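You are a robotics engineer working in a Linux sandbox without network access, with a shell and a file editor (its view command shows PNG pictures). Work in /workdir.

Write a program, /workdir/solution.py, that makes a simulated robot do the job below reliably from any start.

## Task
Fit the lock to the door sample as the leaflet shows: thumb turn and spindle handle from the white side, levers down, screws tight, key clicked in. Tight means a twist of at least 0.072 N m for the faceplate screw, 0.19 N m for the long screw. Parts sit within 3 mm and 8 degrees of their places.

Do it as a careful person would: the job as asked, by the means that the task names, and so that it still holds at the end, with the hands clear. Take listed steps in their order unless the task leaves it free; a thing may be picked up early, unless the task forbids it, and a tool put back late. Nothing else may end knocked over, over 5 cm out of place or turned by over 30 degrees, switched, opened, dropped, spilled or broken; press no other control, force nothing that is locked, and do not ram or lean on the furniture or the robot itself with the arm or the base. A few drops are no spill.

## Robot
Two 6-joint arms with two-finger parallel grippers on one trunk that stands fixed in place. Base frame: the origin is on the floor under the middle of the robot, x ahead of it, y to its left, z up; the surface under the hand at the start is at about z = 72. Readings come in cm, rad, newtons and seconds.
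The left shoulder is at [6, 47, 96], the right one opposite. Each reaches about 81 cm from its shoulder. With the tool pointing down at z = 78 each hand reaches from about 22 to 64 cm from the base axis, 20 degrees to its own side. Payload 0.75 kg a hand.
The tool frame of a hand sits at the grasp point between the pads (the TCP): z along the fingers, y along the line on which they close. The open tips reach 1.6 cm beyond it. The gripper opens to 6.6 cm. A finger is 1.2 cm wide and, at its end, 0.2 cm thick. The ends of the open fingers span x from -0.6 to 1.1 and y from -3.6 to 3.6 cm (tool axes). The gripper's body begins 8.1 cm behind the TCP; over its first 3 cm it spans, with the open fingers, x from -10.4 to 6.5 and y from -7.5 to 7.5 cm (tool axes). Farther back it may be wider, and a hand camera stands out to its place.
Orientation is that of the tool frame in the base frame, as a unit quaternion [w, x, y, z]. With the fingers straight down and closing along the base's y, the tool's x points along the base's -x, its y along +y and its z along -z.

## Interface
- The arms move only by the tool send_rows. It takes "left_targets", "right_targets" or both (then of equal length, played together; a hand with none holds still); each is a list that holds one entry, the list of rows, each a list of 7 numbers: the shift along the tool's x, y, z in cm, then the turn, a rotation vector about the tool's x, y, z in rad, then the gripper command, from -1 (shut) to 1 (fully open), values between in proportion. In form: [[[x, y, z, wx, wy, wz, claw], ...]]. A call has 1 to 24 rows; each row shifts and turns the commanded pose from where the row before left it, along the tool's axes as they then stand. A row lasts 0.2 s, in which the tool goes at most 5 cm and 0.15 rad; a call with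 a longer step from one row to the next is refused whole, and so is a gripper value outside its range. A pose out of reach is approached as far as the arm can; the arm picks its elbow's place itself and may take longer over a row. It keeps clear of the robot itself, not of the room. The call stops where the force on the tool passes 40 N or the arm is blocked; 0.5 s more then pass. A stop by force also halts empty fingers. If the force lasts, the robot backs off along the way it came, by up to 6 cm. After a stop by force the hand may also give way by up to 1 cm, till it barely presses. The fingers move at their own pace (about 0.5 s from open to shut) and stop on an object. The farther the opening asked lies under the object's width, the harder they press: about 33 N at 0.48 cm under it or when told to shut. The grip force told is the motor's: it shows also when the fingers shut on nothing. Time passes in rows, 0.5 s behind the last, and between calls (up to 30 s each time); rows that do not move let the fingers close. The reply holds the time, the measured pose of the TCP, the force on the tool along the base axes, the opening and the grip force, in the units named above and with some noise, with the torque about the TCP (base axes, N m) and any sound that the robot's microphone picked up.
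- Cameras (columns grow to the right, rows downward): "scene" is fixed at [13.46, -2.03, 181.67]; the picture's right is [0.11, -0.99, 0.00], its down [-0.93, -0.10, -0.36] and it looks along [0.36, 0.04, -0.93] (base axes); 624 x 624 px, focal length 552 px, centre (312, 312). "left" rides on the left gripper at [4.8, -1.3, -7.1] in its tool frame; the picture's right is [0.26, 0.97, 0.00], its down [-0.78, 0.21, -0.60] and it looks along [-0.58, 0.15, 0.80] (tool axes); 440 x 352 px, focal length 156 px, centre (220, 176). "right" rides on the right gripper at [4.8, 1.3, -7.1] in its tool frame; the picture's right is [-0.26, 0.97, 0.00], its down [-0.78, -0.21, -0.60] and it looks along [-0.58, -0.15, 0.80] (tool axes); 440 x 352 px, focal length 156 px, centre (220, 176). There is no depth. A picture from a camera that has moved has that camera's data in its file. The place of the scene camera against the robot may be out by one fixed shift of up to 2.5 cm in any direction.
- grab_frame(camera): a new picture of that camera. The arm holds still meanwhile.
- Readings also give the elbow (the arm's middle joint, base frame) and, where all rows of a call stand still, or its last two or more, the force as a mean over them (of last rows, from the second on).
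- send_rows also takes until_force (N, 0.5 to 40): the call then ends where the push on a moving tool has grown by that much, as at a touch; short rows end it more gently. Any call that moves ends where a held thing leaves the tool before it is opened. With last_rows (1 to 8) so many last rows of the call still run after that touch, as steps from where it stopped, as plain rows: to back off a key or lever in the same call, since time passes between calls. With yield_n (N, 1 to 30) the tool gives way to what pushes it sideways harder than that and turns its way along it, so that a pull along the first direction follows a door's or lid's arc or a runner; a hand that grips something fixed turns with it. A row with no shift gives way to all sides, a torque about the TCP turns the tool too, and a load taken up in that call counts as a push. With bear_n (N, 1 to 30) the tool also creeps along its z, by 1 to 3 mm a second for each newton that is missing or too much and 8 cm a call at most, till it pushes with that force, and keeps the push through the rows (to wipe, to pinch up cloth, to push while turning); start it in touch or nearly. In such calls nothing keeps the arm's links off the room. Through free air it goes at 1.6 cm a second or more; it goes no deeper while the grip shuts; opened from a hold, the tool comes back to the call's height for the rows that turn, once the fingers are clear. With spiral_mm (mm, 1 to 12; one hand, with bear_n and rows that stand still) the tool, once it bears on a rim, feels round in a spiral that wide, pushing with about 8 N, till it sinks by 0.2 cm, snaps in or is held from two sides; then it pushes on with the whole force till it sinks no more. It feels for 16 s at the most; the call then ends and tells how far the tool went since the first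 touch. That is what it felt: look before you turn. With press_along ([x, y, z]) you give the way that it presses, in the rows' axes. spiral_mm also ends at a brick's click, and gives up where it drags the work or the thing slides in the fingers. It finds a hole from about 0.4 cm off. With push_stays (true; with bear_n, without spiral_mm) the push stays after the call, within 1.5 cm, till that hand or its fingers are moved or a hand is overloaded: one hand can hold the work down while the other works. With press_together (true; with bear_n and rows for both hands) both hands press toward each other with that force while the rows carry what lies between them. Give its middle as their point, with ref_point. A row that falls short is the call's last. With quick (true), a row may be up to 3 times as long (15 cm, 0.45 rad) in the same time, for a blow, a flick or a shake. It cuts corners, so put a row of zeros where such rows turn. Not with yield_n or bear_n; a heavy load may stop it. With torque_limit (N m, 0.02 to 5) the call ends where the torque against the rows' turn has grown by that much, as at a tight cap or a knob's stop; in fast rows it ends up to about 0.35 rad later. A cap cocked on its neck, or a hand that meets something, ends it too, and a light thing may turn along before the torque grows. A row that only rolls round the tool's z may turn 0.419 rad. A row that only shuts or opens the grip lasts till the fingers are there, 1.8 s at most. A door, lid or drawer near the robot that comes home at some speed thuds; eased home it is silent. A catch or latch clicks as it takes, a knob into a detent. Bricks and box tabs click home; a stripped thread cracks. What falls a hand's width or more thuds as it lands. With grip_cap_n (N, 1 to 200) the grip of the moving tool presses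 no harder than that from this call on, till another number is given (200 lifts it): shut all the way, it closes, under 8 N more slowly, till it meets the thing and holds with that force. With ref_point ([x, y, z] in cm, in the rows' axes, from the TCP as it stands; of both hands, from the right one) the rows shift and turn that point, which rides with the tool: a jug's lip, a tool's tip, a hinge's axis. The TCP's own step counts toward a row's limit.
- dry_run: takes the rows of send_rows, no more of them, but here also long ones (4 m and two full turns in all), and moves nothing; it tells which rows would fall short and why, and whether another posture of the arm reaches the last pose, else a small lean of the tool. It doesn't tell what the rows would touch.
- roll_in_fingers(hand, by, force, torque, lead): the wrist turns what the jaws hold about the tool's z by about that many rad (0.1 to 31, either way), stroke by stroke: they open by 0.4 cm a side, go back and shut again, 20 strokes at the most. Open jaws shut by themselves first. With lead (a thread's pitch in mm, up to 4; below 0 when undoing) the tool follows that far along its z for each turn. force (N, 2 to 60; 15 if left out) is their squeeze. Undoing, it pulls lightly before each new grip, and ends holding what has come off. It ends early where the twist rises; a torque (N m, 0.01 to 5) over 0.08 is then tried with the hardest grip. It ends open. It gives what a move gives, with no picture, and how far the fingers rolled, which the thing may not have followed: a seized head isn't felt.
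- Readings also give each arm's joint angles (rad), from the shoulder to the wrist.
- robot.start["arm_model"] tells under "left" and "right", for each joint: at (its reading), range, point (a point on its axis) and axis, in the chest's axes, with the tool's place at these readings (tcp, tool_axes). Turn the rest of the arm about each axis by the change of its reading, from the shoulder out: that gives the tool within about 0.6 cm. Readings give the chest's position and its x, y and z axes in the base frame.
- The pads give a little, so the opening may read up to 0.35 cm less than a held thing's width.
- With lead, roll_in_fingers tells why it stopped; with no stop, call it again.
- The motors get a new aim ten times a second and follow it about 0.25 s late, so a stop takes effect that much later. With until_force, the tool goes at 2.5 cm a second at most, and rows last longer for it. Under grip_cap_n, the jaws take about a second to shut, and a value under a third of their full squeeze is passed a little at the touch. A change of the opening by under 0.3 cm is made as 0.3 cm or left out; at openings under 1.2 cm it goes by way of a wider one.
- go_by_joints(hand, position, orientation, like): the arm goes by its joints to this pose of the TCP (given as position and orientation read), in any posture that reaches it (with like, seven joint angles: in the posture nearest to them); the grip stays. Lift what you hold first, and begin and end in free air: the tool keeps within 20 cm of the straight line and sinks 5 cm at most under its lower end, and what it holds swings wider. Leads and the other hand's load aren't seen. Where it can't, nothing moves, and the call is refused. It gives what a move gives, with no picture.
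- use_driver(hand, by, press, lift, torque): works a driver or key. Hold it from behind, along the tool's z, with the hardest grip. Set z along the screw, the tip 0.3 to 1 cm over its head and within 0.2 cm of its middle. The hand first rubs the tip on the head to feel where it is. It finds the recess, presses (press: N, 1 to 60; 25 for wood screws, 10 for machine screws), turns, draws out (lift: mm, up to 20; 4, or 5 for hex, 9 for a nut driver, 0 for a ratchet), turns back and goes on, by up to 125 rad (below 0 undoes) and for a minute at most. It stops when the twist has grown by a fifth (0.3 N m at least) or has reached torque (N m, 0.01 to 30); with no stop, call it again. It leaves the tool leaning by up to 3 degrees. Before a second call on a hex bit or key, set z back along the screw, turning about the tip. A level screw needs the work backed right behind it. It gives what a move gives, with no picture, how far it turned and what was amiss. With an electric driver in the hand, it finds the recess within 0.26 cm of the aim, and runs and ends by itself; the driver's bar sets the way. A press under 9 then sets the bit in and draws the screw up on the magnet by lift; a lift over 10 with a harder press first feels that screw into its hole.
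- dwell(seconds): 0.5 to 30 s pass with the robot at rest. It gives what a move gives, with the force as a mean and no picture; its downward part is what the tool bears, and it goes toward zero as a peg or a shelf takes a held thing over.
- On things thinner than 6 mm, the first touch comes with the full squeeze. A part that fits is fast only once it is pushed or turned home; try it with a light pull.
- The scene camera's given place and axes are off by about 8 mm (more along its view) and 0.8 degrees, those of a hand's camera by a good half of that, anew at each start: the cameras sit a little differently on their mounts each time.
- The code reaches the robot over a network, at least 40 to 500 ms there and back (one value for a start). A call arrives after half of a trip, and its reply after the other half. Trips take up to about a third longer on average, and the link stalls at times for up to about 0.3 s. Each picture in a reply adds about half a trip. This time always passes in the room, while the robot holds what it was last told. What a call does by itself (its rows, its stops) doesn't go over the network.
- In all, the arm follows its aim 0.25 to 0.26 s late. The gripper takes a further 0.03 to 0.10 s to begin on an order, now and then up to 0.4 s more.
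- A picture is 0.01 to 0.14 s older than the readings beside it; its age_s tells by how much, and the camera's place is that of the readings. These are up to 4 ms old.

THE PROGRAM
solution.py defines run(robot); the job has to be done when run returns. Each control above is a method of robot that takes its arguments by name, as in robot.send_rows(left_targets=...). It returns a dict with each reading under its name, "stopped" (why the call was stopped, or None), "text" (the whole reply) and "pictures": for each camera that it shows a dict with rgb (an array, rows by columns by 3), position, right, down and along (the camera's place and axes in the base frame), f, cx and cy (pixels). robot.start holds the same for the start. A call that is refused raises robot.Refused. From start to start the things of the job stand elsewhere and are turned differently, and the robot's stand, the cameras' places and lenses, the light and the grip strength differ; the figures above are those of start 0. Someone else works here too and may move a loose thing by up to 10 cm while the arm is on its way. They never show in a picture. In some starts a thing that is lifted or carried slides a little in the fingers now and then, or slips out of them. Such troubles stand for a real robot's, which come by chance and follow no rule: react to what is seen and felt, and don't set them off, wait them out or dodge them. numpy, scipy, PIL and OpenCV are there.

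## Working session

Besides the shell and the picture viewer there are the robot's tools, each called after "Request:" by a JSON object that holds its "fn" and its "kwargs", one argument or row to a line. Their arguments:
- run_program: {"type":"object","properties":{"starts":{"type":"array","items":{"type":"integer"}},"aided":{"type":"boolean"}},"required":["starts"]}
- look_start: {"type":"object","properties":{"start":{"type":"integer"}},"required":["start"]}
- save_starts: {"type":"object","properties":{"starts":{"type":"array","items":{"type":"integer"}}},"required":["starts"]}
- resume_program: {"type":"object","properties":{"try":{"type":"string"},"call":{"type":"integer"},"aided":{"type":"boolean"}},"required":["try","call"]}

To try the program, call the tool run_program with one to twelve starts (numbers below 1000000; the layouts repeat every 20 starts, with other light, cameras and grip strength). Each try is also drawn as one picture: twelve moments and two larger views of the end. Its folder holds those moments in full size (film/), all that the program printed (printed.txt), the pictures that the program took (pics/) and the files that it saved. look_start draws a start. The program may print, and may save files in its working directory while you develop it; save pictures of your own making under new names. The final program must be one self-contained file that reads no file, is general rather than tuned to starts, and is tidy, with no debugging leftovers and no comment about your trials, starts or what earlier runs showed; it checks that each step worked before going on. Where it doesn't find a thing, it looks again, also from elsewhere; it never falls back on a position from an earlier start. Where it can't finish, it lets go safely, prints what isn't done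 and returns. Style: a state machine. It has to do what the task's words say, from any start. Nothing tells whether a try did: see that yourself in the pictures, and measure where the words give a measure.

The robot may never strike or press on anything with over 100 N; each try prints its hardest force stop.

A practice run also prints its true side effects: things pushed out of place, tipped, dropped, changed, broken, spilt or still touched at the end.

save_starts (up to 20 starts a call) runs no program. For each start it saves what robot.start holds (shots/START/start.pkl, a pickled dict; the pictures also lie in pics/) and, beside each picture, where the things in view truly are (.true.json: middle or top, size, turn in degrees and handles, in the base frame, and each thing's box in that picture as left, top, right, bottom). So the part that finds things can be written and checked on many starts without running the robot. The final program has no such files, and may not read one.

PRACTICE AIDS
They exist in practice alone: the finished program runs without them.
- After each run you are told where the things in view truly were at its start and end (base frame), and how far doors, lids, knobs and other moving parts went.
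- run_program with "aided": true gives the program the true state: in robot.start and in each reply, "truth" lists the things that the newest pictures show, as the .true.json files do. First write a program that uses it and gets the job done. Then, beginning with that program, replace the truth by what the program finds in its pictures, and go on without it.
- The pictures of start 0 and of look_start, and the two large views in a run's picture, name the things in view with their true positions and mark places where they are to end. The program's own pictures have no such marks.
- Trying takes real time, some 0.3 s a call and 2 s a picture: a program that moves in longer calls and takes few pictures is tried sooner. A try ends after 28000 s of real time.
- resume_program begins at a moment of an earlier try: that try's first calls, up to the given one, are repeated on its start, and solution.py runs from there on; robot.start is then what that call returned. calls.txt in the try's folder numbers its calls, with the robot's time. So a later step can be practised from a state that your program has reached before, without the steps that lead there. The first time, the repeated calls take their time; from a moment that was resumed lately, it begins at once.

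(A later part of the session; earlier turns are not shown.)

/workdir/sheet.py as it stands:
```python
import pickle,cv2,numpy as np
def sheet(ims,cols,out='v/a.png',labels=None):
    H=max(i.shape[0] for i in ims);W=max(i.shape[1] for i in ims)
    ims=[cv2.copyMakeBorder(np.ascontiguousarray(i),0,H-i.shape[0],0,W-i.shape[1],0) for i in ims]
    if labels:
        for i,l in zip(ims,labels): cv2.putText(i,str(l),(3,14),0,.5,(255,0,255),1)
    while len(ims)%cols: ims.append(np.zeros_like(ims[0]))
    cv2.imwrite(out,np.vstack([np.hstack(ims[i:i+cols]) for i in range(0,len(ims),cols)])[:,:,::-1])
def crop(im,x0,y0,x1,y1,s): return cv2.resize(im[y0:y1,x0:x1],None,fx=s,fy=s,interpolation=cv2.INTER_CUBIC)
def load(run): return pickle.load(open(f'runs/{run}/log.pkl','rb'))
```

```bash
cd /workdir && cat src/40_vision.py dev.py mdl.py kin.py bot.py
```

```text
# ----------------------------------------------------------------------------
# Vision: fitting shapes to the edges of a picture.
# ----------------------------------------------------------------------------

class Picture:
    """A picture, the pose of its camera, and the part of it that the fingers leave free."""
    TURNS = 16

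    def __init__(self, data, camera):
        self.rgb = np.asarray(data["rgb"], np.float32)
        self.camera = camera
        self.f, self.centre = data["f"], np.array([data["cx"], data["cy"]]) - 0.5
        self.free = np.ones(self.rgb.shape[:2], bool)
        red, green, blue = np.moveaxis(self.rgb, 2, 0)
        light = (red + green + blue) / 3
        self.gain = 130 / (cv2.GaussianBlur(light, (0, 0), 5) + 40)
        self.channels = cv2.GaussianBlur(np.dstack([light, 1.2 * (red - blue), 1.2 * (red - green)]), (0, 0), 0.6)
        smooth = cv2.GaussianBlur(self.channels, (0, 0), 0.7)
        self.slopes = [cv2.Sobel(smooth, cv2.CV_32F, dx, 1 - dx, scale=0.125) * self.gain[..., None] for dx in (1, 0)]
        self.maps = {}

    @property
    def eye(self):
        return self.camera[:3, 3]

    def project(self, points):
        local = (points - self.eye) @ self.camera[:3, :3]
        depth = np.maximum(local[..., 2], 0.3)
        return self.centre + self.f * local[..., :2] / depth[..., None], depth

    def ray(self, pixel):
        return self.camera[:3, :3] @ np.r_[(np.asarray(pixel) - self.centre) / self.f, 1.0]

    def shows(self, pixels, border=3):
        height, width = self.free.shape
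        u, v = np.round(pixels[..., 0]).astype(int), np.round(pixels[..., 1]).astype(int)
        inside = (u >= border) & (u < width - border) & (v >= border) & (v < height - border)
        return inside & self.free[np.clip(v, 0, height - 1), np.clip(u, 0, width - 1)]

    def cover(self, points, margin):
        """Marks the hull of the points as hidden."""
        blind = np.zeros(self.free.shape, np.uint8)
        cv2.fillConvexPoly(blind, cv2.convexHull(self.project(points)[0].astype(np.int32)), 1)
        self.free &= cv2.dilate(blind, np.ones((2 * margin + 1,) * 2, np.uint8)) == 0

    @staticmethod
    def strength(slope, cue):
        """How much a slope across an edge looks like the expected one, from 0 to 1."""
        size = np.sqrt((slope ** 2).sum(-1))
        signed = np.maximum(1.2 * (slope * CUES[cue]).sum(-1), 0.3 * size)
        return np.where(cue == ANY, size, signed)

    def edge_maps(self, cue, sector, spreads):
        """For one kind and direction of edge: how near such an edge is, at several spreads."""
        if (cue, sector) not in self.maps:
            c, s = np.cos(2 * np.pi * sector / self.TURNS), np.sin(2 * np.pi * sector / self.TURNS)
            across = self.slopes[0] * np.float32(c) + self.slopes[1] * np.float32(s)
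            along = self.slopes[1] * np.float32(c) - self.slopes[0] * np.float32(s)
            value = self.strength(across, cue) - np.sqrt((along ** 2).sum(-1)) - 1
            value = np.maximum(value, 0).astype(np.float32)
            peak = cv2.dilate(value, np.ones((3, 3), np.uint8))
            value = value / (peak + 5) * value / (peak + 1e-3)
            value[~self.free] = 0.25
            layers = []
            for spread in spreads:
                wide = cv2.dilate(value, np.ones((2 * (spread // 2) + 1,) * 2, np.uint8))
                layers.append((255 * cv2.blur(wide, (spread | 1,) * 2)).astype(np.uint8))
            self.maps[cue, sector] = np.array(layers)
        return self.maps[cue, sector]


class Sighting:
    """The edge points that a picture should show of a shape at a pose."""

    def __init__(self, picture, shape, where, solids=()):
        self.picture, self.origin = picture, where[:3, 3]
        rotation = where[:3, :3]
        rows, keep = shape.edges_from(place(inverse(where), picture.eye))
        points = place(where, rows[:, :3])
        pixels, depth = picture.project(points)
        keep &= (depth > 1.5) & picture.shows(pixels)
        keep[keep] = ~hidden(picture.eye, points[keep], shape.solids_at(where) + list(solids))
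        self.index = np.flatnonzero(keep)
        rows, self.points, self.pixels = rows[keep], points[keep], pixels[keep]
        ahead = (np.eye(3)[:2] * picture.f - (self.pixels - picture.centre)[..., None] * Z) / depth[keep, None, None]
        ahead = ahead @ picture.camera[:3, :3].T
        self.flow = np.concatenate([ahead, np.cross((self.points - self.origin)[:, None], ahead)], 2)
        tangent = np.einsum("nij,nj->ni", ahead, rows[:, 3:6] @ rotation.T)
        outward = np.einsum("nij,nj->ni", ahead, rows[:, 6:9] @ rotation.T)
        self.normals = unit(tangent[:, ::-1] * [1, -1])
        self.normals[(self.normals * outward).sum(1) < 0] *= -1
        self.cues = rows[:, 9].astype(int)
        self.weights = rows[:, 10] * np.minimum(np.linalg.norm(tangent, axis=1) * rows[:, 11] / 3, 1.5)
        self.across = np.einsum("ni,nij->nj", self.normals, self.flow)

    def search(self, covariance, rng, count=3):
        """The steps within the covariance that best lay the points on edges, best first."""
        spreads = (15, 9, 5, 3, 1)
        share = np.cumsum(self.weights) / self.weights.sum()
        chosen = np.searchsorted(share, (np.arange(200) + 0.5) / 200)
        angles = np.arctan2(self.normals[chosen, 1], self.normals[chosen, 0])
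        sectors = np.round(angles / (2 * np.pi) * Picture.TURNS).astype(int) % Picture.TURNS
        sectors = np.where(self.cues[chosen] == ANY, sectors % (Picture.TURNS // 2), sectors)
        kinds, kind = np.unique(self.cues[chosen] * Picture.TURNS + sectors, return_inverse=True)
        maps = np.array([self.picture.edge_maps(*divmod(k, Picture.TURNS), spreads) for k in kinds])
        flow, across = self.flow[chosen].reshape(-1, 6), self.across[chosen]
        prior, metric = np.linalg.inv(covariance), across.T @ across / len(across)
        limit = np.array(maps.shape[:1:-1]) - 1
        steps = np.vstack([np.zeros(6), rng.normal(size=(5000, 6)) @ np.linalg.cholesky(covariance).T * 1.2])
        reach = np.sqrt(np.trace(metric @ covariance))
        for level, spread in enumerate(spreads):
            if spread > 2 * reach + 3:
                continue
            for _ in range(2):
                pixels = self.pixels[chosen] + (steps @ flow.T).reshape(len(steps), -1, 2)
                u, v = np.moveaxis(np.clip(pixels + 0.5, 0, limit).astype(np.int32), 2, 0)
                score = maps[kind, level, v, u].mean(1) / 255 - 0.002 * ((steps @ prior) * steps).sum(1)
                best = self.distinct(steps[np.argsort(-score)[:600]], metric, 0.3 * spread, 100)
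                scatter = np.linalg.cholesky(np.linalg.inv(prior * 4 + metric * 6 / (0.5 * spread + 0.5) ** 2))
                steps = np.vstack([best, np.repeat(best, 2000 // len(best), 0)])
                steps[len(best):] += rng.normal(size=(len(steps) - len(best), 6)) @ scatter.T
        return self.distinct(best, metric, 1.5, count)

    @staticmethod
    def distinct(steps, metric, apart, count):
        """The first steps that differ from each other by so many pixels."""
        inner = steps @ metric @ steps.T
        near = np.diag(inner)[:, None] + np.diag(inner) - 2 * inner < apart ** 2
        left, taken = np.ones(len(steps), bool), []
        while left.any() and len(taken) < count:
            taken.append(left.argmax())
            left &= ~near[taken[-1]]
        return steps[taken]

    def measure(self, reach):
        """For each point: how far off the nearest fitting edge is, in pixels, and how clear."""
        offsets = np.arange(-reach - 1, reach + 1.01, 0.5)
        line = self.pixels[:, None] + offsets[:, None] * self.normals[:, None]
        side = (self.normals[:, ::-1] * [1, -1])[:, None]
        profile = sum(cv2.remap(self.picture.channels, (line + k * side).astype(np.float32), None, cv2.INTER_CUBIC,
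                                borderMode=cv2.BORDER_REPLICATE) for k in (-1, 0, 1)) / 3
        u, v = np.round(self.pixels).astype(int).T
        slope = (profile[:, 2:] - profile[:, :-2]) * self.picture.gain[v, u, None, None]
        value = Picture.strength(slope, self.cues[:, None])
        before, here, after = value[:, :-2], value[:, 1:-1], value[:, 2:]
        offsets = offsets[2:-2]
        merit = np.where((here > before) & (here >= after), here, 0) * np.exp(-0.5 * (offsets / (0.6 * reach)) ** 2)
        rows, best = np.arange(len(value)), merit.argmax(1)
        before, here, after = before[rows, best], here[rows, best], after[rows, best]
        offset = offsets[best] + np.clip(0.25 * (after - before) / (2 * here - before - after + 1e-6), -0.3, 0.3)
        clarity = np.where(merit[rows, best] > 0, here ** 2 / (here ** 2 + 36), 0)
        return offset, clarity


class Fit:
    """A shape's pose in a picture, what the picture tells of it, and the share of its edges found."""

    def __init__(self, where, information=None, support=0.0, extent=0.0):
        self.pose, self.support, self.extent = where, support, extent
        self.information = np.zeros((6, 6)) if information is None else information
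        self.covariance = None


def refine(picture, shape, start, guess, covariance, solids):
    """Draws the shape from a start pose onto the nearest edges; guess and covariance are the prior."""
    prior, where, result = np.linalg.inv(covariance), start, Fit(start)
    for reach in (4, 3, 2, 2):
        sighting = Sighting(picture, shape, where, solids)
        if sighting.weights.sum() < 3:
            return Fit(guess)
        offset, clarity = sighting.measure(reach)
        step, back = np.zeros(6), difference(guess, where)
        for scale in (0.5, 0.35, 0.25, 0.25):
            agreement = 1 / (1 + ((offset - sighting.across @ step) / (scale * reach)) ** 2)
            weighted = sighting.across.T * (sighting.weights * clarity * agreement)
            information = weighted @ sighting.across
            step = np.linalg.solve(information + prior, weighted @ offset + prior @ back)
        where = nudged(where, step)
        found = clarity * np.exp(-0.5 * ((offset - sighting.across @ step) / 0.8) ** 2)
        result = Fit(where, information, np.average(found, weights=sighting.weights), sighting.weights.sum())
    result.covariance = np.linalg.inv(result.information + prior)
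    return result


def fit_shape(picture, shape, guess, covariance, solids=()):
    """The pose near the guess at which the shape fits the picture best."""
    rng, prior = np.random.default_rng(0), np.linalg.inv(covariance)

    def merit(fit):
        step = difference(fit.pose, guess)
        return fit.support - 0.003 * step @ prior @ step

    best = refine(picture, shape, guess, guess, covariance, solids)
    for narrowing in (1.0, 0.1):
        start = guess if narrowing == 1 else best.pose
        sighting = Sighting(picture, shape, start, solids)
        if sighting.weights.sum() < 3:
            break
        fits = [refine(picture, shape, nudged(start, step), guess, covariance, solids)
                for step in sighting.search(covariance * narrowing, rng)]
        best = max(fits + [best], key=merit)
        if np.abs(sighting.across @ difference(best.pose, start)).max() < 6:
            break
    return best
import glob,pickle,time,sys,os
for f in sorted(glob.glob('/workdir/src/[1-5]*.py')): exec(compile(open(f).read(),f,'exec'))
np.set_printoptions(precision=3, suppress=True, linewidth=170)
from sheet import *
def campose(p):
    R=np.column_stack([p['right'],p['down'],p['along']]); u,_,vt=np.linalg.svd(R); return pose(p['position'],u@vt)
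def overlay(pic,items,s=3,box=None,pad=12):
    S=[Sighting(pic,sh,T) for sh,T in items]
    px=np.vstack([x.pixels for x in S]+[np.zeros((0,2))])
    H,W=pic.free.shape
    if box is None: box=(0,0,W,H) if len(px)==0 else (max(0,int(px[:,0].min())-pad),max(0,int(px[:,1].min())-pad),min(W,int(px[:,0].max())+pad),min(H,int(px[:,1].max())+pad))
    if s>20: s=s/max(box[2]-box[0],box[3]-box[1])
    im=crop(pic.rgb.astype(np.uint8),*box,s)
    for x in S:
        if len(x.pixels)==0: continue
        o,c=x.measure(2)
        for (u,v),oo,cc in zip(x.pixels,o,c):
            cv2.circle(im,(int(((u-box[0]+.5)*s-.5)*8),int(((v-box[1]+.5)*s-.5)*8)),8,(0,255,0) if abs(oo)<.8 and cc>.4 else (255,0,255),-1,cv2.LINE_AA,3)
    return im
def bundle(build,P,names,obs,iters=6,sig=.15,poses=True):
    """obs: list of dict(pic,pose,cov,[args]); fits params and poses"""
    P=dict(P); P0=dict(P)
    for it in range(iters):
        n=len(names); A=np.eye(n)/sig**2; b=np.array([(P0[k]-P[k])/sig**2 for k in names]); keep=[]; cache={}
        reach=[4,3,3,2][min(it,3)]
        for o in obs:
            a=o.get('args',())
            if a not in cache: cache[a]=(build(P,*a),[build({**P,k:P[k]+1e-4},*a) for k in names])
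            sh,alt=cache[a]; T=o['pose']; S=Sighting(o['pic'],sh,T,o.get('solids',()))
            if len(S.index)<10: continue
            off,cl=S.measure(reach); eye=place(inverse(T),o['pic'].eye); base=sh.edges_from(eye)[0]
            Jp=np.zeros((len(off),n))
            for k,s2 in enumerate(alt):
                r=s2.edges_from(eye)[0]
                if len(r)==len(base): Jp[:,k]=(S.across[:,:3]*((r[S.index,:3]-base[S.index,:3])@T[:3,:3].T)).sum(1)/1e-4
            w=S.weights*cl/(1+(off/(.3*reach))**2)
            pr=np.linalg.inv(o['cov']); H=S.across.T@(S.across*w[:,None])+pr; B=S.across.T@(Jp*w[:,None]); g=S.across.T@(w*off)+pr@difference(o.get('guess',T),T)
            A+=Jp.T@(Jp*w[:,None])-B.T@np.linalg.solve(H,B); b+=Jp.T@(w*off)-B.T@np.linalg.solve(H,g); keep.append((o,H,B,g))
            o['support']=np.average(cl*np.exp(-.5*(off/.8)**2),weights=S.weights)
        d=np.linalg.solve(A,b)
        for k,x in zip(names,d): P[k]+=x
        for o,H,B,g in keep: o['pose']=nudged(o['pose'],np.linalg.solve(H,g-B@d))
    sd=np.sqrt(np.diag(np.linalg.inv(A)))
    print(' '.join('%s=%.3f(%.3f)'%(k,P[k],s) for k,s in zip(names,sd)))
    print('support',np.array([o.get('support',0) for o in obs]).round(2))
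    return P
from dev import *
import kin
PD=dict(bx=14.5,by=8.5,bz=1.5,sx=13,sy=2.0,top=18.5,rx=11.6,ry=1.15,rd=.3,p0=-10.3,p1=10.3,pr=.25,m0=-8.3,m1=8.3,my=.85,q0=-8,q1=8,z0=11,z1=15,py=3,hx=4,hz=13,hr=.65,cx=-3.1,cr=.9,tx=-5.7,tw=.55)
def door(P):
    globals().update(P); s=Shape()
    s.block((-bx,-by,0),(bx,by,bz),DARK,0.5,without=[-Z])
    s.block((-sx,-sy,bz),(sx,sy,top-rd),ANY,without=[Z]); 
    for g in(-1,1):
        s.edge((-sx,g*sy,top),(sx,g*sy,top),Z,g*Y); s.edge((g*sx,-sy,top),(g*sx,sy,top),Z,g*X)
        s.box((-sx,g*ry,top-rd),(sx,g*sy,top)); s.box((g*rx,-sy,top-rd),(g*sx,sy,top))
    s.outline([(-rx,-ry,top),(rx,-ry,top),(rx,ry,top),(-rx,ry,top)],Z,ANY,.5)
    f=top-rd
    s.outline([(m0,-my,f),(m1,-my,f),(m1,my,f),(m0,my,f)],Z,DARK)
    for x in(p0,p1): s.ring((x,0,f),Z,pr,DARK,2)
    for g in(-1,1):
        s.box((q0,g*sy,z0),(q1,g*py,z1))
        s.outline([(q0,g*py,z0),(q1,g*py,z0),(q1,g*py,z1),(q0,g*py,z1)],g*Y,ANY)
        s.ring((hx,g*py,hz),g*Y,hr,DARK,2)
        s.ring((cx,g*py,hz),g*Y,cr,DARK,2,arc=2.4)
        s.outline([(cx-.7,g*py,hz-tw),(tx,g*py,hz-tw),(tx,g*py,hz+tw),(cx-.7,g*py,hz+tw)],g*Y,DARK,2,closed=False)
    return s
def toolpose(p):
    h=p['cam']; q=np.array(p['last'][h+'_joint angles'])[[0,1,3,4,5,6]]
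    return pose(*kin.fk(h,q)),q
def roughmask(pic,h,w=6.6):
    cp,cR=kin.CAM[h]; u,_,vt=np.linalg.svd(cR); T=pic.camera@inverse(pose(cp,u@vt))
    for g in(-1,1):
        y=g*w/2
        pts=[(.8,y,1.6),(-.6,y,1.6),(.8,y+g*.3,1.6),(2.9,y,-5),(2.9,y+g*2.3,-5),(-1.5,y,-6),(2.5,y,-6.5),(2.5,y+g*2.3,-6.5),(-3,y,-7),(-3,y+g*2.3,-7)]
        pic.cover(place(T,pts),3)
PD.update(bz=1.9,sx=13.52,sy=1.97,rx=11.62,ry=1.2,rd=.3,p0=-10.1,p1=10.1,m0=-7.66,m1=7.66,my=.8,q0=-8.5,q1=7.5,z0=11.5,z1=15.5,py=2.92,hx=3.5,hz=13.53,hr=.7,cx=-3.5,cr=.93,tx=-6.08,tw=.59)
PF=dict(e0=0.0,es=.105,tz=1.55,t0=-.04,t1=.84,fx=-2.55,ox=1.86,oy=2.04,kx=1.1,kz=-4.32,jx=1.95,wz=-5.55,ax=.55,hz_=-6.19,h1=-1.12,h2=.05,h3=1.25,tt=.29,hr_=.1)
def fingers(P,w):
    globals().update(P); s=Shape(); s.STEP=.1
    for g in(-1,1):
        def on(x,z): return np.array([x,g*(w/2+e0+es*(1.6-z)),z])
        n=unit([0,-g,-es]); 
        s.border(on(t0,tz),on(t1,tz),n,Z,DARK,2)
        s.border(on(t0,tz),on(fx,-5.0),n,-X,DARK)
        a=np.array([t1,g*(w/2+tt),tz]); b=np.array([ox,g*(w/2+oy),-3])
        s.border(a,a+(b-a)*.8,X,g*Y,DARK)
        s.border(on(kx,kz),on(jx,-5.22),n,-X,DARK)
        s.border(on(.8,wz),on(1.7,wz),n,Z,DARK)
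        s.border(on(ax,-1.71)*.3+on(kx,kz)*.7,on(kx,kz),n,-X,DARK)
        for x in(h1,h2,h3): s.ring(on(x,hz_),n,hr_,DARK,.5)
    return s
PF.update(tz=1.62,t0=-.1,t1=.81,fx=-2.56,ox=1.78,oy=2.29,tt=.39,kx=1.07,kz=-4.27,jx=1.97,wz=-5.51,ax=.57,hz_=-6.14,h1=-1.2,h2=.02,h3=1.23)
RUNS=('008_start0','008_start11','008_start18')
def tagged(tag):
    out=[]
    for r in RUNS:
        Q=load(r)['pics']; out+=[(p,Q[-1]['T'],r) for p in Q if p['tag']==tag]
    return out
def around(p,c,rad,size=480):
    pic=Picture(p,campose(p)); (u,v),d=pic.project(np.array(c,float)); r=int(rad*156/d)
    im=cv2.copyMakeBorder(p['rgb'],200,200,200,200,0); u=int(u)+200; v=int(v)+200
    return cv2.resize(im[v-r:v+r,u-r:u+r],(size,size),interpolation=cv2.INTER_CUBIC)
def prep(p):
    """picture with finger-calibrated camera"""
    h=p['cam']; T,q=toolpose(p); w=p['last'][h+'_grip_width']
    pic=Picture(p,campose(p)); roughmask(pic,h,w); return pic
PL=dict(lx=11.5,ly=1.1,lt=.3,sh=10.1,sr=.26,hx_=-5.0,hr2=.25,d0=-2.2,d1=1.0,dy=.45,dz=2.0,l0=3.5,l1=6.0,lyy=.45,lz=1.2,c0=-7.5,c1=7.5,cy=.7,cz=7.5)
def lock(P):
    globals().update(P); s=Shape()
    s.box((-lx,-ly,-.3),(lx,ly,0)); s.outline([(-lx,-ly,0),(lx,-ly,0),(lx,ly,0),(-lx,ly,0)],Z,ANY)
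    for x in(-sh,sh): s.ring((x,0,0),Z,sr,ANY,2)
    s.ring((hx_,0,0),Z,hr2,DARK,2)
    s.block((d0,-dy,0),(d1,dy,dz),WARM,2)
    s.border((l0,-lyy,lz),(l1,-lyy,lz),Z,-Y,WARM); s.border((l0,lyy,0),(l1,lyy,0),Z,Y,WARM); s.box((l0,-lyy,0),(l1,0,lz*.8))
    for x,g in((l0,-1),(l1,1)): s.border((x,lyy,0),(x,-lyy,lz),unit(Y+Z),g*X,WARM)
    s.block((c0,-cy,-cz),(c1,cy,-lt),ANY,1,without=[Z])
    return s
def holder():
    s=Shape(); s.box((-5,-3,-8.3),(5,3,-7.5)); s.box((-5,-2,-8.3),(5,2,-4.3)); return s
def runfit(build,P,L,guess,names,extra=lambda T:(),reps=2,cov0=(.8,3),sig=.3,zoom=490,cols=3):
    for rep in range(reps):
        obs=[]; sh_=build(P)
        for p,T,r in L:
            pic=prep(p); G=guess(T); cov=doubt(*cov0,lever=G[:3,3]-pic.eye) if not callable(cov0) else cov0(G,pic)
            F=fit_shape(pic,sh_,G,cov,extra(G)); pic.maps={}
            obs.append(dict(pic=pic,pose=F.pose,guess=G,cov=cov,solids=extra(F.pose)))
        if names: P=bundle(build,P,names,obs,sig=sig)
    sh_=build(P); sheet([overlay(o['pic'],[(sh_,o['pose'])],zoom) for o in obs],cols,labels=range(40))
    return P,obs
PL.update(sr=.3,hx_=-5.19,hr2=.28,d0=-2.15,d1=1.38,dy=.4,dz=1.97,l0=4.4,l1=7.0,lyy=.4,lz=1.0,cy=.68,cz=7.45)
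PL.update(l0=4.3,l1=7.25,lyy=.28,cy=.65,cz=7.35,ly=1.11)
PC=dict(n0=-3.2,n1=3.2,br=.85,tl=2.48,th=.5,col=1.25,co1=3.8,tt1=5.8,tw_=1.5,tth=.4,sx_=1.7,sr_=.3,st=.5)
def cyl(P):
    globals().update(P); s=Shape(); s.STEP=.12
    s.rod((0,n0,0),(0,n1,0),br,WARM); s.ring((0,n0,0),-Y,br,WARM,rim=True)
    s.block((-tl,n0+st,-th),(-.6,n1,th),WARM,without=[X]); s.box((-tl+.1,n0,-th+.1),(0,0,th-.1))
    s.ring((-sx_,0,th),Z,sr_,DARK,2)
    s.rod((0,n1,0),(0,co1,0),col,GREY); s.ring((0,n1,0),-Y,col,GREY,rim=True); s.ring((0,co1,0),Y,col,GREY,rim=True)
    s.block((-tw_,co1,-tth),(tw_,tt1,tth),GREY,rounding=.2)
    return s
PK=dict(k0=-2.9,k1=-.45,kw=1.25,kh=.4,sw=.55,shh=.2,bw=.42,bh=.12,bl=2.6)
def key(P):
    globals().update(P); s=Shape(); s.STEP=.1
    s.block((-kw,k0,-kh),(kw,k1,kh),RED,rounding=.2)
    s.block((-sw,k1,-shh),(sw,0,shh),GREY,.5,without=[-Y]); s.block((-bw,0,-bh),(bw,bl,bh),GREY,without=[-Y])
    return s
PDR=dict(b0=8.6,b1=22.,bw_=2.1,nr=1.2,nz=7.2,sr2=.3,pa0=11.5,pa1=19.5,pw=1.3,barx=3.5,barz=10.2,barw=.45,barh=.45)
def driver(P):
    globals().update(P); s=Shape()
    s.block((-bw_,-bw_,b0),(bw_,bw_,b1),WARM,rounding=.45)
    s.rod((0,0,nz),(0,0,b0),nr,DARK); s.ring((0,0,nz),-Z,nr,DARK,rim=True); s.rod((0,0,6.4),(0,0,nz),sr2,ANY)
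    for g in(-1,1): s.outline([(-pw,g*(bw_+.03),pa0),(pw,g*(bw_+.03),pa0),(pw,g*(bw_+.03),pa1),(-pw,g*(bw_+.03),pa1)],g*Y,DARK)
    s.block((-barx,-barw,barz-barh),(-2.1,barw,barz+barh),RED,without=[X])
    return s
PS=dict(ax_=2,ay_=6,ah=4.5,hr3=.45,hh=.35,ht=1.5,hl=1.8,sr3=.2,pitch=4.0)
def stand(P):
    globals().update(P); s=Shape(); s.STEP=.15
    s.block((-ax_,-ay_,-ah),(ax_,ay_,0),ANY,.3)
    for y,t in((pitch,ht),(0,ht),(-pitch,hl)):
        s.ring((0,y,t),Z,hr3,GREY,3); s.rod((0,y,t-hh),(0,y,t),hr3,ANY); s.rod((0,y,0),(0,y,t-hh),sr3,GREY,2)
    return s
PH=dict(tr=.75,ny=4.65,lz_=10.85,sq=.4,sl=7.6,bend=1.5)
def handle(P,spindle=True):
    globals().update(P); s=Shape()
    s.rod((0,0,0),(0,ny-bend,0),tr,GREY); s.rod((0,ny,-bend),(0,ny,-lz_),tr,GREY)
    s.ring((0,0,0),-Y,.93,GREY,rim=True); s.ring((0,ny,-lz_),-Z,.93,GREY,rim=True)
    if spindle: s.block((-sq,-sl,-sq),(sq,0,sq),GREY,without=[Y])
    return s
import numpy as np, cv2, time, pickle, os
from scipy.spatial.transform import Rotation as Rot
np.set_printoptions(precision=3, suppress=True, linewidth=170)
def q2R(q): return Rot.from_quat([q[1],q[2],q[3],q[0]]).as_matrix()
def rv(v): return cv2.Rodrigues(np.array(v,float))[0]
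def lg(R): return Rot.from_matrix(R).as_rotvec()
DOWN=np.diag([-1.,1,-1])
def rx(a): c,s=np.cos(a),np.sin(a); return np.array([[1,0,0],[0,c,-s],[0,s,c]])
def ry(a): c,s=np.cos(a),np.sin(a); return np.array([[c,0,s],[0,1,0],[-s,0,c]])
def rz(a): c,s=np.cos(a),np.sin(a); return np.array([[c,-s,0],[s,c,0],[0,0,1]])
def Rz(d): return rz(np.radians(d))
def Ry(d): return ry(np.radians(d))
def Rx(d): return rx(np.radians(d))
def unit(v): v=np.array(v,float); return v/np.linalg.norm(v)
SG={'left':-1,'right':1}
TOOL=np.array([[0,0,1.],[0,1,0],[-1,0,0]])
LT=19.98
LO=np.array([-3.054,-1.815,0.3,-3.054,-1.83,-3.054]);HI=np.array([3.054,1.22,3.1,3.054,2.199,3.054])
def shoulder(h): return np.array([6,-47.*SG[h],96])
def fk(h,q,full=False):
    s=SG[h]; S=shoulder(h)
    R1=rz(s*q[0]); R2=R1@ry(q[1]); E=S+R2@[6,0,30.]
    R3=R2@ry(q[2]-np.pi/2); W=E+30*R3[:,0]
    R4=R3@rx(s*q[3]); R5=R4@ry(q[4]); R6=R5@rx(s*q[5])
    p=W+LT*R6[:,0]
    if full:
        ax=np.array([[0,0,s],R1[:,1],R1[:,1],s*R3[:,0],R4[:,1],s*R5[:,0]]); pt=np.array([S,S,E,W,W,W])
        return p,R6@TOOL,ax,pt
    return p,R6@TOOL
def jac(h,q):
    p,R,ax,pt=fk(h,q,True)
    return np.vstack([np.cross(ax,p-pt).T,ax.T])
def iks(h,p,R):
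    s=SG[h]; W=p-LT*R[:,2]-shoulder(h)
    q1=s*np.arctan2(W[1],W[0]); r=np.hypot(W[0],W[1]); d=np.hypot(r,W[2]); a=np.hypot(6,30)
    c=(d*d-a*a-900)/(60*a)
    if abs(c)>1: return []
    e=np.arccos(c); up=np.arctan2(W[2],r)+np.arctan2(30*np.sin(e),a+30*np.cos(e))
    q2=np.arctan2(30,6)-up; q3=e+np.arctan2(6,30)
    M=(rz(s*q1)@ry(q2+q3-np.pi/2)).T@R@TOOL.T
    out=[]
    for g in(1,-1):
        q5=g*np.arccos(np.clip(M[0,0],-1,1))
        q4=s*np.arctan2(g*M[1,0],-g*M[2,0]); q6=s*np.arctan2(g*M[0,1],g*M[0,2])
        out.append(np.array([q1,q2,q3,q4,q5,q6]))
    return out
def ik(h,p,R,near,lim=True):
    c=[q for q in iks(h,np.array(p,float),R) if not lim or(np.all(q>LO) and np.all(q<HI))]
    return min(c,key=lambda q:np.abs(q-near).sum()) if c else None
def frame(z,x):
    z=unit(z); x=unit(np.array(x,float)-z*np.dot(x,z)); return np.column_stack([x,np.cross(z,x),z])
CAM={'left':(np.array([4.8,-1.3,-7.1]),np.array([[0.26,0.97,0],[-0.78,0.21,-0.6],[-0.58,0.15,0.8]]).T),'right':(np.array([4.8,1.3,-7.1]),np.array([[-0.26,0.97,0],[-0.78,-0.21,-0.6],[-0.58,-0.15,0.8]]).T)}
class Bot:
    def __init__(s,robot):
        s.r=robot; s.last=robot.start
        s.cmd={h:s.pose(h) for h in('left','right')}
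        s.qc={h:s.q(h) for h in('left','right')}
        s.grip={'left':1.,'right':1.}; s.log=[]; s.pics=[]; s.verbose=True
    def pose(s,h): return np.array(s.last[h+'_position'],float), q2R(s.last[h+'_orientation'])
    def q(s,h): return np.array(s.last[h+'_joint angles'],float)[[0,1,3,4,5,6]]
    def resync(s,h): s.cmd[h]=s.pose(h); s.qc[h]=s.q(h)
    def path(s,h,poses,**kw):
        p0,R0=s.cmd[h]; rows=[]
        for p,R in poses:
            a=(R0.T@(p-p0)).round(2); w=lg(R0.T@R).round(4); rows.append([*map(float,a),*map(float,w),s.grip[h]]); p0,R0=p0+R0@a,R0@rv(w)
        for i in range(0,len(rows),24):
            s.last=s.r.send_rows(**{h+'_targets':[rows[i:i+24]]},**kw)
            if s.last['stopped']: break
        s.cmd[h]=(p0,R0); q=ik(h,p0,R0,s.q(h),False)
        if q is not None: s.qc[h]=q
        m,M=s.pose(h)
        s.log.append(dict(h=h,cmd=s.cmd[h],qc=s.qc[h].copy(),q=s.q(h),pose=(m,M),F=s.last[h+'_contact_force'],T=s.last[h+'_ft_torque']))
        if s.verbose or s.last['stopped']: print(h,'to',p0,'err',m-p0,np.degrees(lg(M@R0.T)).round(1),'F',s.last[h+'_contact_force'],'w',s.last[h+'_grip_width'],'t',s.last['clock'],s.last['stopped'])
        if s.last['stopped']: s.resync(h)
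        return s.last
    def move(s,h,p,R=None,step=4,n=None,**kw):
        p=np.array(p,float); p0,R0=s.cmd[h]; R=R0 if R is None else R; w=lg(R0.T@R)
        n=n or max(1,int(np.ceil(max(np.linalg.norm(p-p0)/step,np.linalg.norm(w)/.13))))
        poses=[(p0+(p-p0)*t,R0@rv(w*t)) for t in np.arange(1,n+1)/n]
        for P in poses: assert ik(h,*P,s.qc[h]) is not None,('unreachable',h,P)
        return s.path(h,poses,**kw)
    def jmove(s,h,q,n=None,**kw):
        q0=s.qc[h].copy()
        k=n or 1
        while True:
            poses=[fk(h,q0+(q-q0)*t) for t in np.arange(0,k+1)/k]
            if all(np.linalg.norm(a[0]-b[0])<4.5 and np.linalg.norm(lg(a[1].T@b[1]))<.135 for a,b in zip(poses,poses[1:])) and np.abs(q-q0).max()/k<.2: break
            k+=1
        return s.path(h,poses[1:],**kw)
    def go(s,h,p,R):
        q=ik(h,p,R,s.qc[h]); assert q is not None,('unreachable',h,p)
        return s.jmove(h,q)
    def pic(s,c,tag=''):
        r=s.r.grab_frame(camera=c); p=dict(r['pictures'][c]); p.update(cam=c,tag=tag,truth=r.get('truth'),last={k:v for k,v in s.last.items() if k not in('pictures','truth')},qc=dict(s.qc))
        s.pics.append(p); return p
    def save(s): pickle.dump(dict(log=s.log,pics=s.pics),open('log.pkl','wb'))
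    def jaw(s,h,w,**kw):
        s.grip[h]=float(np.clip(w/3.3-1,-1,1)); s.path(h,[s.cmd[h]]*3,**kw); return s.last[h+'_grip_width']
def balls(h,q,w=6.6):
    p,R,ax,pt=fk(h,q,True); B=[]
    for g in(-1,1):
        for z,y,r in((1,.2,.7),(-.5,.4,.9),(-2,.8,1.2),(-4,1.3,1.7),(-6,1.8,2.2)): B.append((0,g*(w/2+y),z,r))
    for y in(-6,-3,0,3,6):
        for x in(-2.5,0,2.5): B.append((x,y,-9.7,1.9))
    B+=[(5,0,-8.3,2),(-8,0,-10.5,3),(-4,0,-13,2.5),(0,0,-14,3.5),(0,0,-19,4)]
    B=np.array(B); C=p+B[:,:3]@R.T
    F=pt[2]+np.linspace(0,1,7)[:,None]*(pt[3]-pt[2])
    return np.vstack([C,F]),np.r_[B[:,3],[4]*7]
def clearance(h,q,boxes,w=6.6):
    C,r=balls(h,q,w); d=(C[:,2]-72-r).min()
    for c,R,half in boxes:
        e=np.abs((C-c)@R)-half; d=min(d,(np.linalg.norm(np.maximum(e,0),axis=1)+np.minimum(e.max(1),0)-r).min())
    return d
def tboxes(T):
    B=[]
    for n,t in T.items():
        if 'size' not in t: continue
        c=np.array(t['centre']); R=Rz(t['yaw']); sz=np.array(t['size'])
        if n=='door sample': B+=[(c,R,np.array([3.2,13.2,9.3])),(c-[0,0,8.2],R,np.array([8.5,14.5,1]))]
        elif t['tilt']==0: B.append((c,R,sz/2))
        else: B.append((c,np.eye(3),np.array([sz.max()*.55,sz.max()*.55,sz.min()/2])))
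    return B
def view(b,h,target,dist,d,boxes,px=(220,95),margin=1.5):
    cp,cR=CAM[h]; ray=unit(cR@[(px[0]-220)/156,(px[1]-176)/156,1]); best=None
    rng=np.random.default_rng(0); d=unit(d)
    for k in range(1200):
        dd=unit(d+rng.normal(size=3)*.25*k/1200)
        R=frame(dd,rng.normal(size=3))@frame(ray,[1,0,0]).T
        p=np.array(target)-dd*dist-R@cp
        q=ik(h,p,R,np.array([.5,.5,1.3,0,1,0]))
        if q is None or abs(q[4])<.25 or q[2]<.45 or abs(q[3])>1.7 or abs(q[5])>2.4 or clearance(h,q,boxes)<margin: continue
        cost=10*np.linalg.norm(dd-d)+.3*np.abs(q-b.qc[h]).sum()
        if best is None or cost<best[0]: best=(cost,q)
    return None if best is None else best[1]
def travel(b,h,q,boxes,w=6.6,margin=1.):
    q0=b.qc[h].copy(); rng=np.random.default_rng(1)
    m=min(margin,clearance(h,q0,boxes,w)-.2,clearance(h,q,boxes,w)-.2)
    def ok(a,c): return all(clearance(h,a+(c-a)*t,boxes,w)>m for t in np.linspace(0,1,25)) and a[4]*c[4]>0
    if ok(q0,q): return b.jmove(h,q)
    for k in range(300):
        u=np.array([0,-1,0,0,0,0])*rng.uniform(.1,.7); v=rng.normal(size=6)*.2*k/300
        if ok(q0,q0+u+v) and ok(q0+u+v,q+u+v) and ok(q+u+v,q):
            b.jmove(h,q0+u+v); b.jmove(h,q+u+v); return b.jmove(h,q)
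    print('no way'); return None
```

View /workdir/start0/pics/000_scene.png

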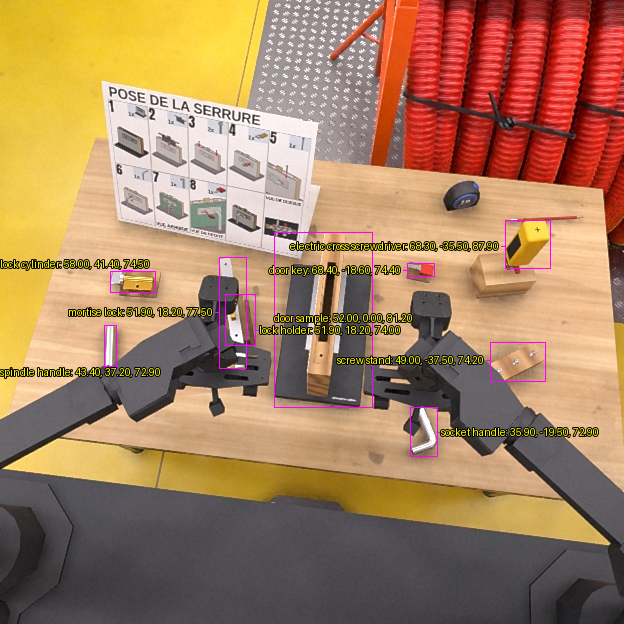

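```bash
cd /workdir && ls runs runs/008_start0 v && cat sheet.py main.py && python3 -c "
import json,glob
f=glob.glob('shots/0/pics/*scene*.true.json')[0]
d=json.load(open(f))
print(json.dumps(d)[:5000])
"
```

```text
runs:
002_start1
003_start0
004_start0
005_start0
006_start0
007_start0
008_start0
008_start11
008_start18

runs/008_start0:
calls.txt
film
film.png
log.pkl
pics
printed.txt
solution.py

v:
a.png
b.png
cal.pkl
door.pkl
fing.pkl
m0.png
m1.png
m2.png
m3.png
m4.png
import pickle,cv2,numpy as np
def sheet(ims,cols,out='v/a.png',labels=None):
    H=max(i.shape[0] for i in ims);W=max(i.shape[1] for i in ims)
    ims=[cv2.copyMakeBorder(np.ascontiguousarray(i),0,H-i.shape[0],0,W-i.shape[1],0) for i in ims]
    if labels:
        for i,l in zip(ims,labels): cv2.putText(i,str(l),(3,14),0,.5,(255,0,255),1)
    while len(ims)%cols: ims.append(np.zeros_like(ims[0]))
    cv2.imwrite(out,np.vstack([np.hstack(ims[i:i+cols]) for i in range(0,len(ims),cols)])[:,:,::-1])
def crop(im,x0,y0,x1,y1,s): return cv2.resize(im[y0:y1,x0:x1],None,fx=s,fy=s,interpolation=cv2.INTER_CUBIC)
def load(run): return pickle.load(open(f'runs/{run}/log.pkl','rb'))
def run(robot):
    b=Bot(robot); b.verbose=False
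    try:
        b.go('right',[32,-38,106],DOWN); b.go('left',[32,38,106],DOWN)
        T={}
        def upd(p):
            for t in p['truth']: T[t['name']]=t
        for t in robot.start['truth']: T[t['name']]=t
        for c in('scene','left','right'): upd(b.pic(c,'home'))
        for h in('left','right'):
            g=-SG[h]
            for k,(p,z) in enumerate([([42,38*g,104],[0,0,-1]),([45,20*g,104],[0,0,-1]),([52,30*g,103],[0,0,-1])]):
                b.go(h,p,frame(z,[-1,0,0])); upd(b.pic(h,'over'))
        B=tboxes(T)
        for h in('left','right'):
            g=-SG[h]
            b.go(h,[40,60*g,100],DOWN); b.go(h,[36,57*g,84],Ry(20)@DOWN)
            for w in(6.6,5,3.5,2,1,0): b.jaw(h,w); b.pic(h,'finger')
            b.jaw(h,6.6); b.go(h,[40,50*g,104],DOWN)
        C=lambda n:np.array(T[n]['centre'])
        def shots(h,n,off,views):
            if n not in T: print('missing',n); return
            for dist,d in views:
                q=view(b,h,C(n)+off,dist,d,B)
                if q is None or travel(b,h,q,B) is None: print('no view',n,d); continue
                upd(b.pic(h,n))
        shots('left','lock cylinder',0,[(11,[0,0,-1]),(10,[.7,0,-.7]),(11,[.2,.8,-.6]),(11,[.2,-.8,-.6])])
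        shots('left','spindle handle',0,[(16,[0,0,-1]),(14,[.6,.5,-.6]),(14,[-.3,-.6,-.7])])
        shots('left','mortise lock',[0,0,2],[(18,[0,-.2,-1]),(16,[0,-.9,-.35]),(16,[.7,-.4,-.6]),(12,[.1,-.6,-.8])])
        shots('left','door sample',[0,0,9],[(14,[.1,-.3,-1]),(22,[.4,-.6,-.7])])
        travel(b,'left',ik('left',[40,20,100],Rz(-90)@Ry(-45)@DOWN,b.qc['left']),B)
        shots('right','door key',0,[(9,[.3,0,-1]),(9,[.7,0,-.7]),(10,[.4,.7,-.6]),(10,[.5,-.6,-.6])])
        shots('right','socket handle',0,[(14,[0,0,-1]),(12,[.4,-.7,-.6]),(12,[.6,.4,-.7])])
        shots('right','screw stand',[0,0,3],[(11,[0,0,-1]),(10,[.7,0,-.7]),(11,[.8,.3,-.4])])
        shots('right','electric cross screwdriver',[0,0,-3],[(18,[1,0,-.2]),(18,[.7,.7,-.3]),(20,[.6,-.4,-.6]),(17,[.5,0,-.9])])
        shots('right','door sample',[0,0,9],[(14,[.1,.3,-1]),(22,[.4,.6,-.7])])
        travel(b,'right',ik('right',[40,-8,104],Rz(90)@Ry(-45)@DOWN,b.qc['right']),B)
        travel(b,'left',ik('left',[40,14,108],Rz(0)@DOWN,b.qc['left']),B)
        b.pic('right','other')
        travel(b,'left',ik('left',[40,14,108],Rz(90)@DOWN,b.qc['left']),B)
        b.pic('right','other')
        b.pics[-1]['T']=T
    finally: b.save()
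{"time_s": 0.0, "things": [{"name": "mortise lock", "centre": [51.9, 18.2, 77.5], "size": [2.2, 23.0, 9.5], "yaw": -72.0, "tilt": 0, "foot_top_z": [72.8, 82.3], "box": [219, 257, 246, 368]}, {"name": "lock cylinder", "centre": [58.0, 41.4, 74.5], "size": [2.5, 4.0, 9.0], "yaw": -154.0, "tilt": 90, "foot_top_z": [73.2, 75.8], "box": [110, 271, 155, 292]}, {"name": "spindle handle", "centre": [43.4, 37.2, 72.9], "size": [11.8, 1.9, 13.2], "yaw": 12.0, "tilt": 90, "foot_top_z": [72.0, 73.9], "box": [104, 325, 116, 366]}, {"name": "socket handle", "centre": [35.9, -19.5, 72.9], "size": [11.8, 1.9, 5.6], "yaw": 26.0, "tilt": 90, "foot_top_z": [72.0, 73.9], "box": [410, 407, 437, 456]}, {"name": "door key", "centre": [68.4, -18.6, 74.4], "size": [0.8, 2.5, 5.5], "yaw": -98.0, "tilt": 90, "foot_top_z": [74.0, 74.8], "box": [407, 263, 434, 276]}, {"name": "door sample", "centre": [52.0, 0.0, 81.2], "size": [17.0, 29.0, 18.5], "yaw": -90.0, "tilt": 0, "foot_top_z": [72.0, 90.5], "box": [274, 232, 372, 407]}, {"name": "lock holder", "centre": [51.9, 18.2, 74.0], "size": [6.0, 10.0, 4.0], "yaw": -72.0, "tilt": 0, "foot_top_z": [72.0, 76.0], "box": [225, 294, 255, 345]}, {"name": "screw stand", "centre": [49.0, -37.5, 74.2], "size": [12.0, 4.0, 4.5], "yaw": -57.0, "tilt": 0, "foot_top_z": [72.0, 76.5], "box": [490, 342, 545, 381]}, {"name": "electric cross screwdriver", "centre": [68.3, -35.5, 87.9], "size": [4.2, 4.2, 13.4], "yaw": -77.0, "tilt": 0, "foot_top_z": [81.2, 94.6], "box": [505, 220, 550, 268]}]}
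```

```bash
cd /workdir && python3 -c "
from dev import *
Q=load('008_start0')['pics']
print([(i,p['tag'],p['cam']) for i,p in enumerate(Q)])
Q=load('005_start0')['pics']
print([(i,p['tag'],p['cam']) for i,p in enumerate(Q)])
import pickle,json
for s in range(20):
    d=json.load(open(glob.glob('shots/%d/pics/*scene*.true.json'%s)[0]))
    T=d if isinstance(d,list) else d.get('things',d)
    if isinstance(T,dict): T=[dict(name=k,**v) for k,v in T.items()]
    print(s,' '.join('%s(%.0f,%.0f,%.0f)'%(t['name'].split()[-1][:4] if 'handle' not in t['name'] else t['name'][:3],*t['centre'][:2],t['yaw']) for t in T if t['name'] in('door sample','mortise lock','lock cylinder','spindle handle','socket handle','door key','screw stand','electric cross screwdriver')))
"
```

```text
[(0, 'home', 'scene'), (1, 'home', 'left'), (2, 'home', 'right'), (3, 'over', 'left'), (4, 'over', 'left'), (5, 'over', 'left'), (6, 'over', 'right'), (7, 'over', 'right'), (8, 'over', 'right'), (9, 'finger', 'left'), (10, 'finger', 'left'), (11, 'finger', 'left'), (12, 'finger', 'left'), (13, 'finger', 'left'), (14, 'finger', 'left'), (15, 'finger', 'right'), (16, 'finger', 'right'), (17, 'finger', 'right'), (18, 'finger', 'right'), (19, 'finger', 'right'), (20, 'finger', 'right'), (21, 'lock cylinder', 'left'), (22, 'lock cylinder', 'left'), (23, 'lock cylinder', 'left'), (24, 'spindle handle', 'left'), (25, 'spindle handle', 'left'), (26, 'spindle handle', 'left'), (27, 'mortise lock', 'left'), (28, 'mortise lock', 'left'), (29, 'mortise lock', 'left'), (30, 'door sample', 'left'), (31, 'door sample', 'left'), (32, 'door key', 'right'), (33, 'door key', 'right'), (34, 'door key', 'right'), (35, 'door key', 'right'), (36, 'socket handle', 'right'), (37, 'socket handle', 'right'), (38, 'screw stand', 'right'),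 (39, 'electric cross screwdriver', 'right'), (40, 'electric cross screwdriver', 'right'), (41, 'door sample', 'right'), (42, 'door sample', 'right'), (43, 'other', 'right'), (44, 'other', 'right')]
[(0, '', 'left'), (1, '', 'left'), (2, '', 'left'), (3, '', 'left'), (4, '', 'left'), (5, '', 'left'), (6, '', 'left'), (7, '', 'left'), (8, '', 'left'), (9, '', 'left'), (10, '', 'left'), (11, '', 'right'), (12, '', 'right'), (13, '', 'right'), (14, '', 'right'), (15, '', 'right'), (16, '', 'right'), (17, '', 'right'), (18, '', 'right'), (19, '', 'right'), (20, '', 'right'), (21, '', 'right'), (22, '', 'scene')]
0 lock(52,18,-72) cyli(58,41,-154) spi(43,37,12) soc(36,-20,26) key(68,-19,-98) samp(52,0,-90) stan(49,-38,-57) scre(68,-36,-77)
1 lock(51,13,-69) cyli(50,32,-153) spi(37,31,-2) soc(35,-20,4) key(50,-25,-93) samp(52,-5,-90) scre(60,-37,-76) stan(48,-36,-81)
2 lock(48,20,-108) cyli(67,45,-172) spi(46,42,5) soc(40,-14,-10) key(64,-19,-83) samp(57,5,-90) stan(42,-33,-82) scre(58,-34,-68)
3 lock(48,19,-95) cyli(63,37,-163) spi(48,40,34) soc(43,-14,-6) key(60,-19,-107) samp(57,0,-90) stan(44,-35,-93) scre(59,-40,-96)
4 lock(48,12,-116) cyli(66,34,-122) spi(51,36,19) soc(50,-22,27) key(67,-18,-87) samp(57,-5,-90) stan(45,-35,-88)
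5 lock(55,26,-106) cyli(55,42,-175) spi(40,41,-7) soc(53,-15,21) key(67,-17,-93) samp(57,5,-90) scre(57,-27,-79) stan(44,-32,-104)
6 lock(58,28,-99) cyli(62,42,-146) spi(38,49,7) soc(40,-9,0) key(54,-10,-63) samp(52,10,-90) stan(45,-24,-76) scre(56,-29,-126)
7 lock(54,16,-78) cyli(58,32,-174) spi(45,34,-8) soc(41,-22,27) key(62,-29,-91) samp(57,-5,-90) stan(44,-35,-94)
8 lock(61,17,-74) cyli(67,31,-149) spi(46,33,-20) soc(50,-28,20) key(55,-19,-80) samp(57,-5,-90) scre(70,-37,-90) stan(54,-41,-103)
9 lock(53,20,-100) cyli(57,38,-123) spi(41,35,-32) soc(45,-19,33) key(59,-15,-119) samp(52,0,-90) stan(47,-38,-104) scre(66,-34,-88)
10 lock(63,25,-68) cyli(61,44,-145) spi(48,43,23) soc(40,-12,16) key(53,-18,-99) scre(56,-30,-74) stan(44,-32,-51) samp(57,5,-90)
11 lock(42,17,-102) cyli(54,43,-178) spi(42,35,2) soc(47,-22,7) key(68,-18,-93) samp(52,0,-90) stan(46,-39,-95) scre(67,-33,-109)
12 lock(40,18,-106) cyli(56,26,-143) spi(37,39,-8) soc(41,-18,-10) key(55,-20,-53) samp(52,0,-90) stan(47,-32,-111) scre(66,-36,-69)
13 lock(55,17,-77) cyli(59,38,167) spi(39,31,-8) soc(53,-22,-16) key(70,-20,-86) samp(57,-5,-90) stan(47,-38,-104) scre(65,-36,-71)
14 lock(56,22,-115) cyli(61,42,-165) spi(47,36,0) soc(49,-11,-32) key(66,-13,-54) scre(57,-31,-126) samp(57,5,-90) stan(42,-32,-63)
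15 lock(58,22,-64) cyli(51,47,170) spi(37,38,-14) soc(46,-10,-10) key(63,-15,-129) scre(60,-27,-119) samp(52,5,-90) stan(46,-35,-118)
16 lock(54,24,-98) cyli(70,36,-141) spi(53,42,29) soc(50,-9,9) key(60,-20,-74) stan(46,-26,-54)
17 lock(45,22,-91) cyli(58,41,175) spi(45,38,-1) soc(50,-15,10) key(66,-16,-84) samp(57,0,-90)
18 lock(54,9,-85) cyli(56,35,-165) spi(41,26,11) soc(45,-23,20) key(58,-18,-99) samp(57,-5,-90) scre(61,-37,-97) stan(45,-36,-103)
19 lock(58,25,-121) cyli(60,45,-123) spi(46,44,21) soc(42,-18,17) key(53,-16,-60) scre(58,-33,-56) stan(45,-33,-105) samp(57,5,-90)
```

```bash
cd /workdir && python3 -c "
from dev import *
Q=load('008_start0')['pics']
sheet([Q[i]['rgb'] for i in (22,25,28,30,31,33,38,39,43)],3,labels=(22,25,28,30,31,33,38,39,43))
"
```

```text
(no output)
```

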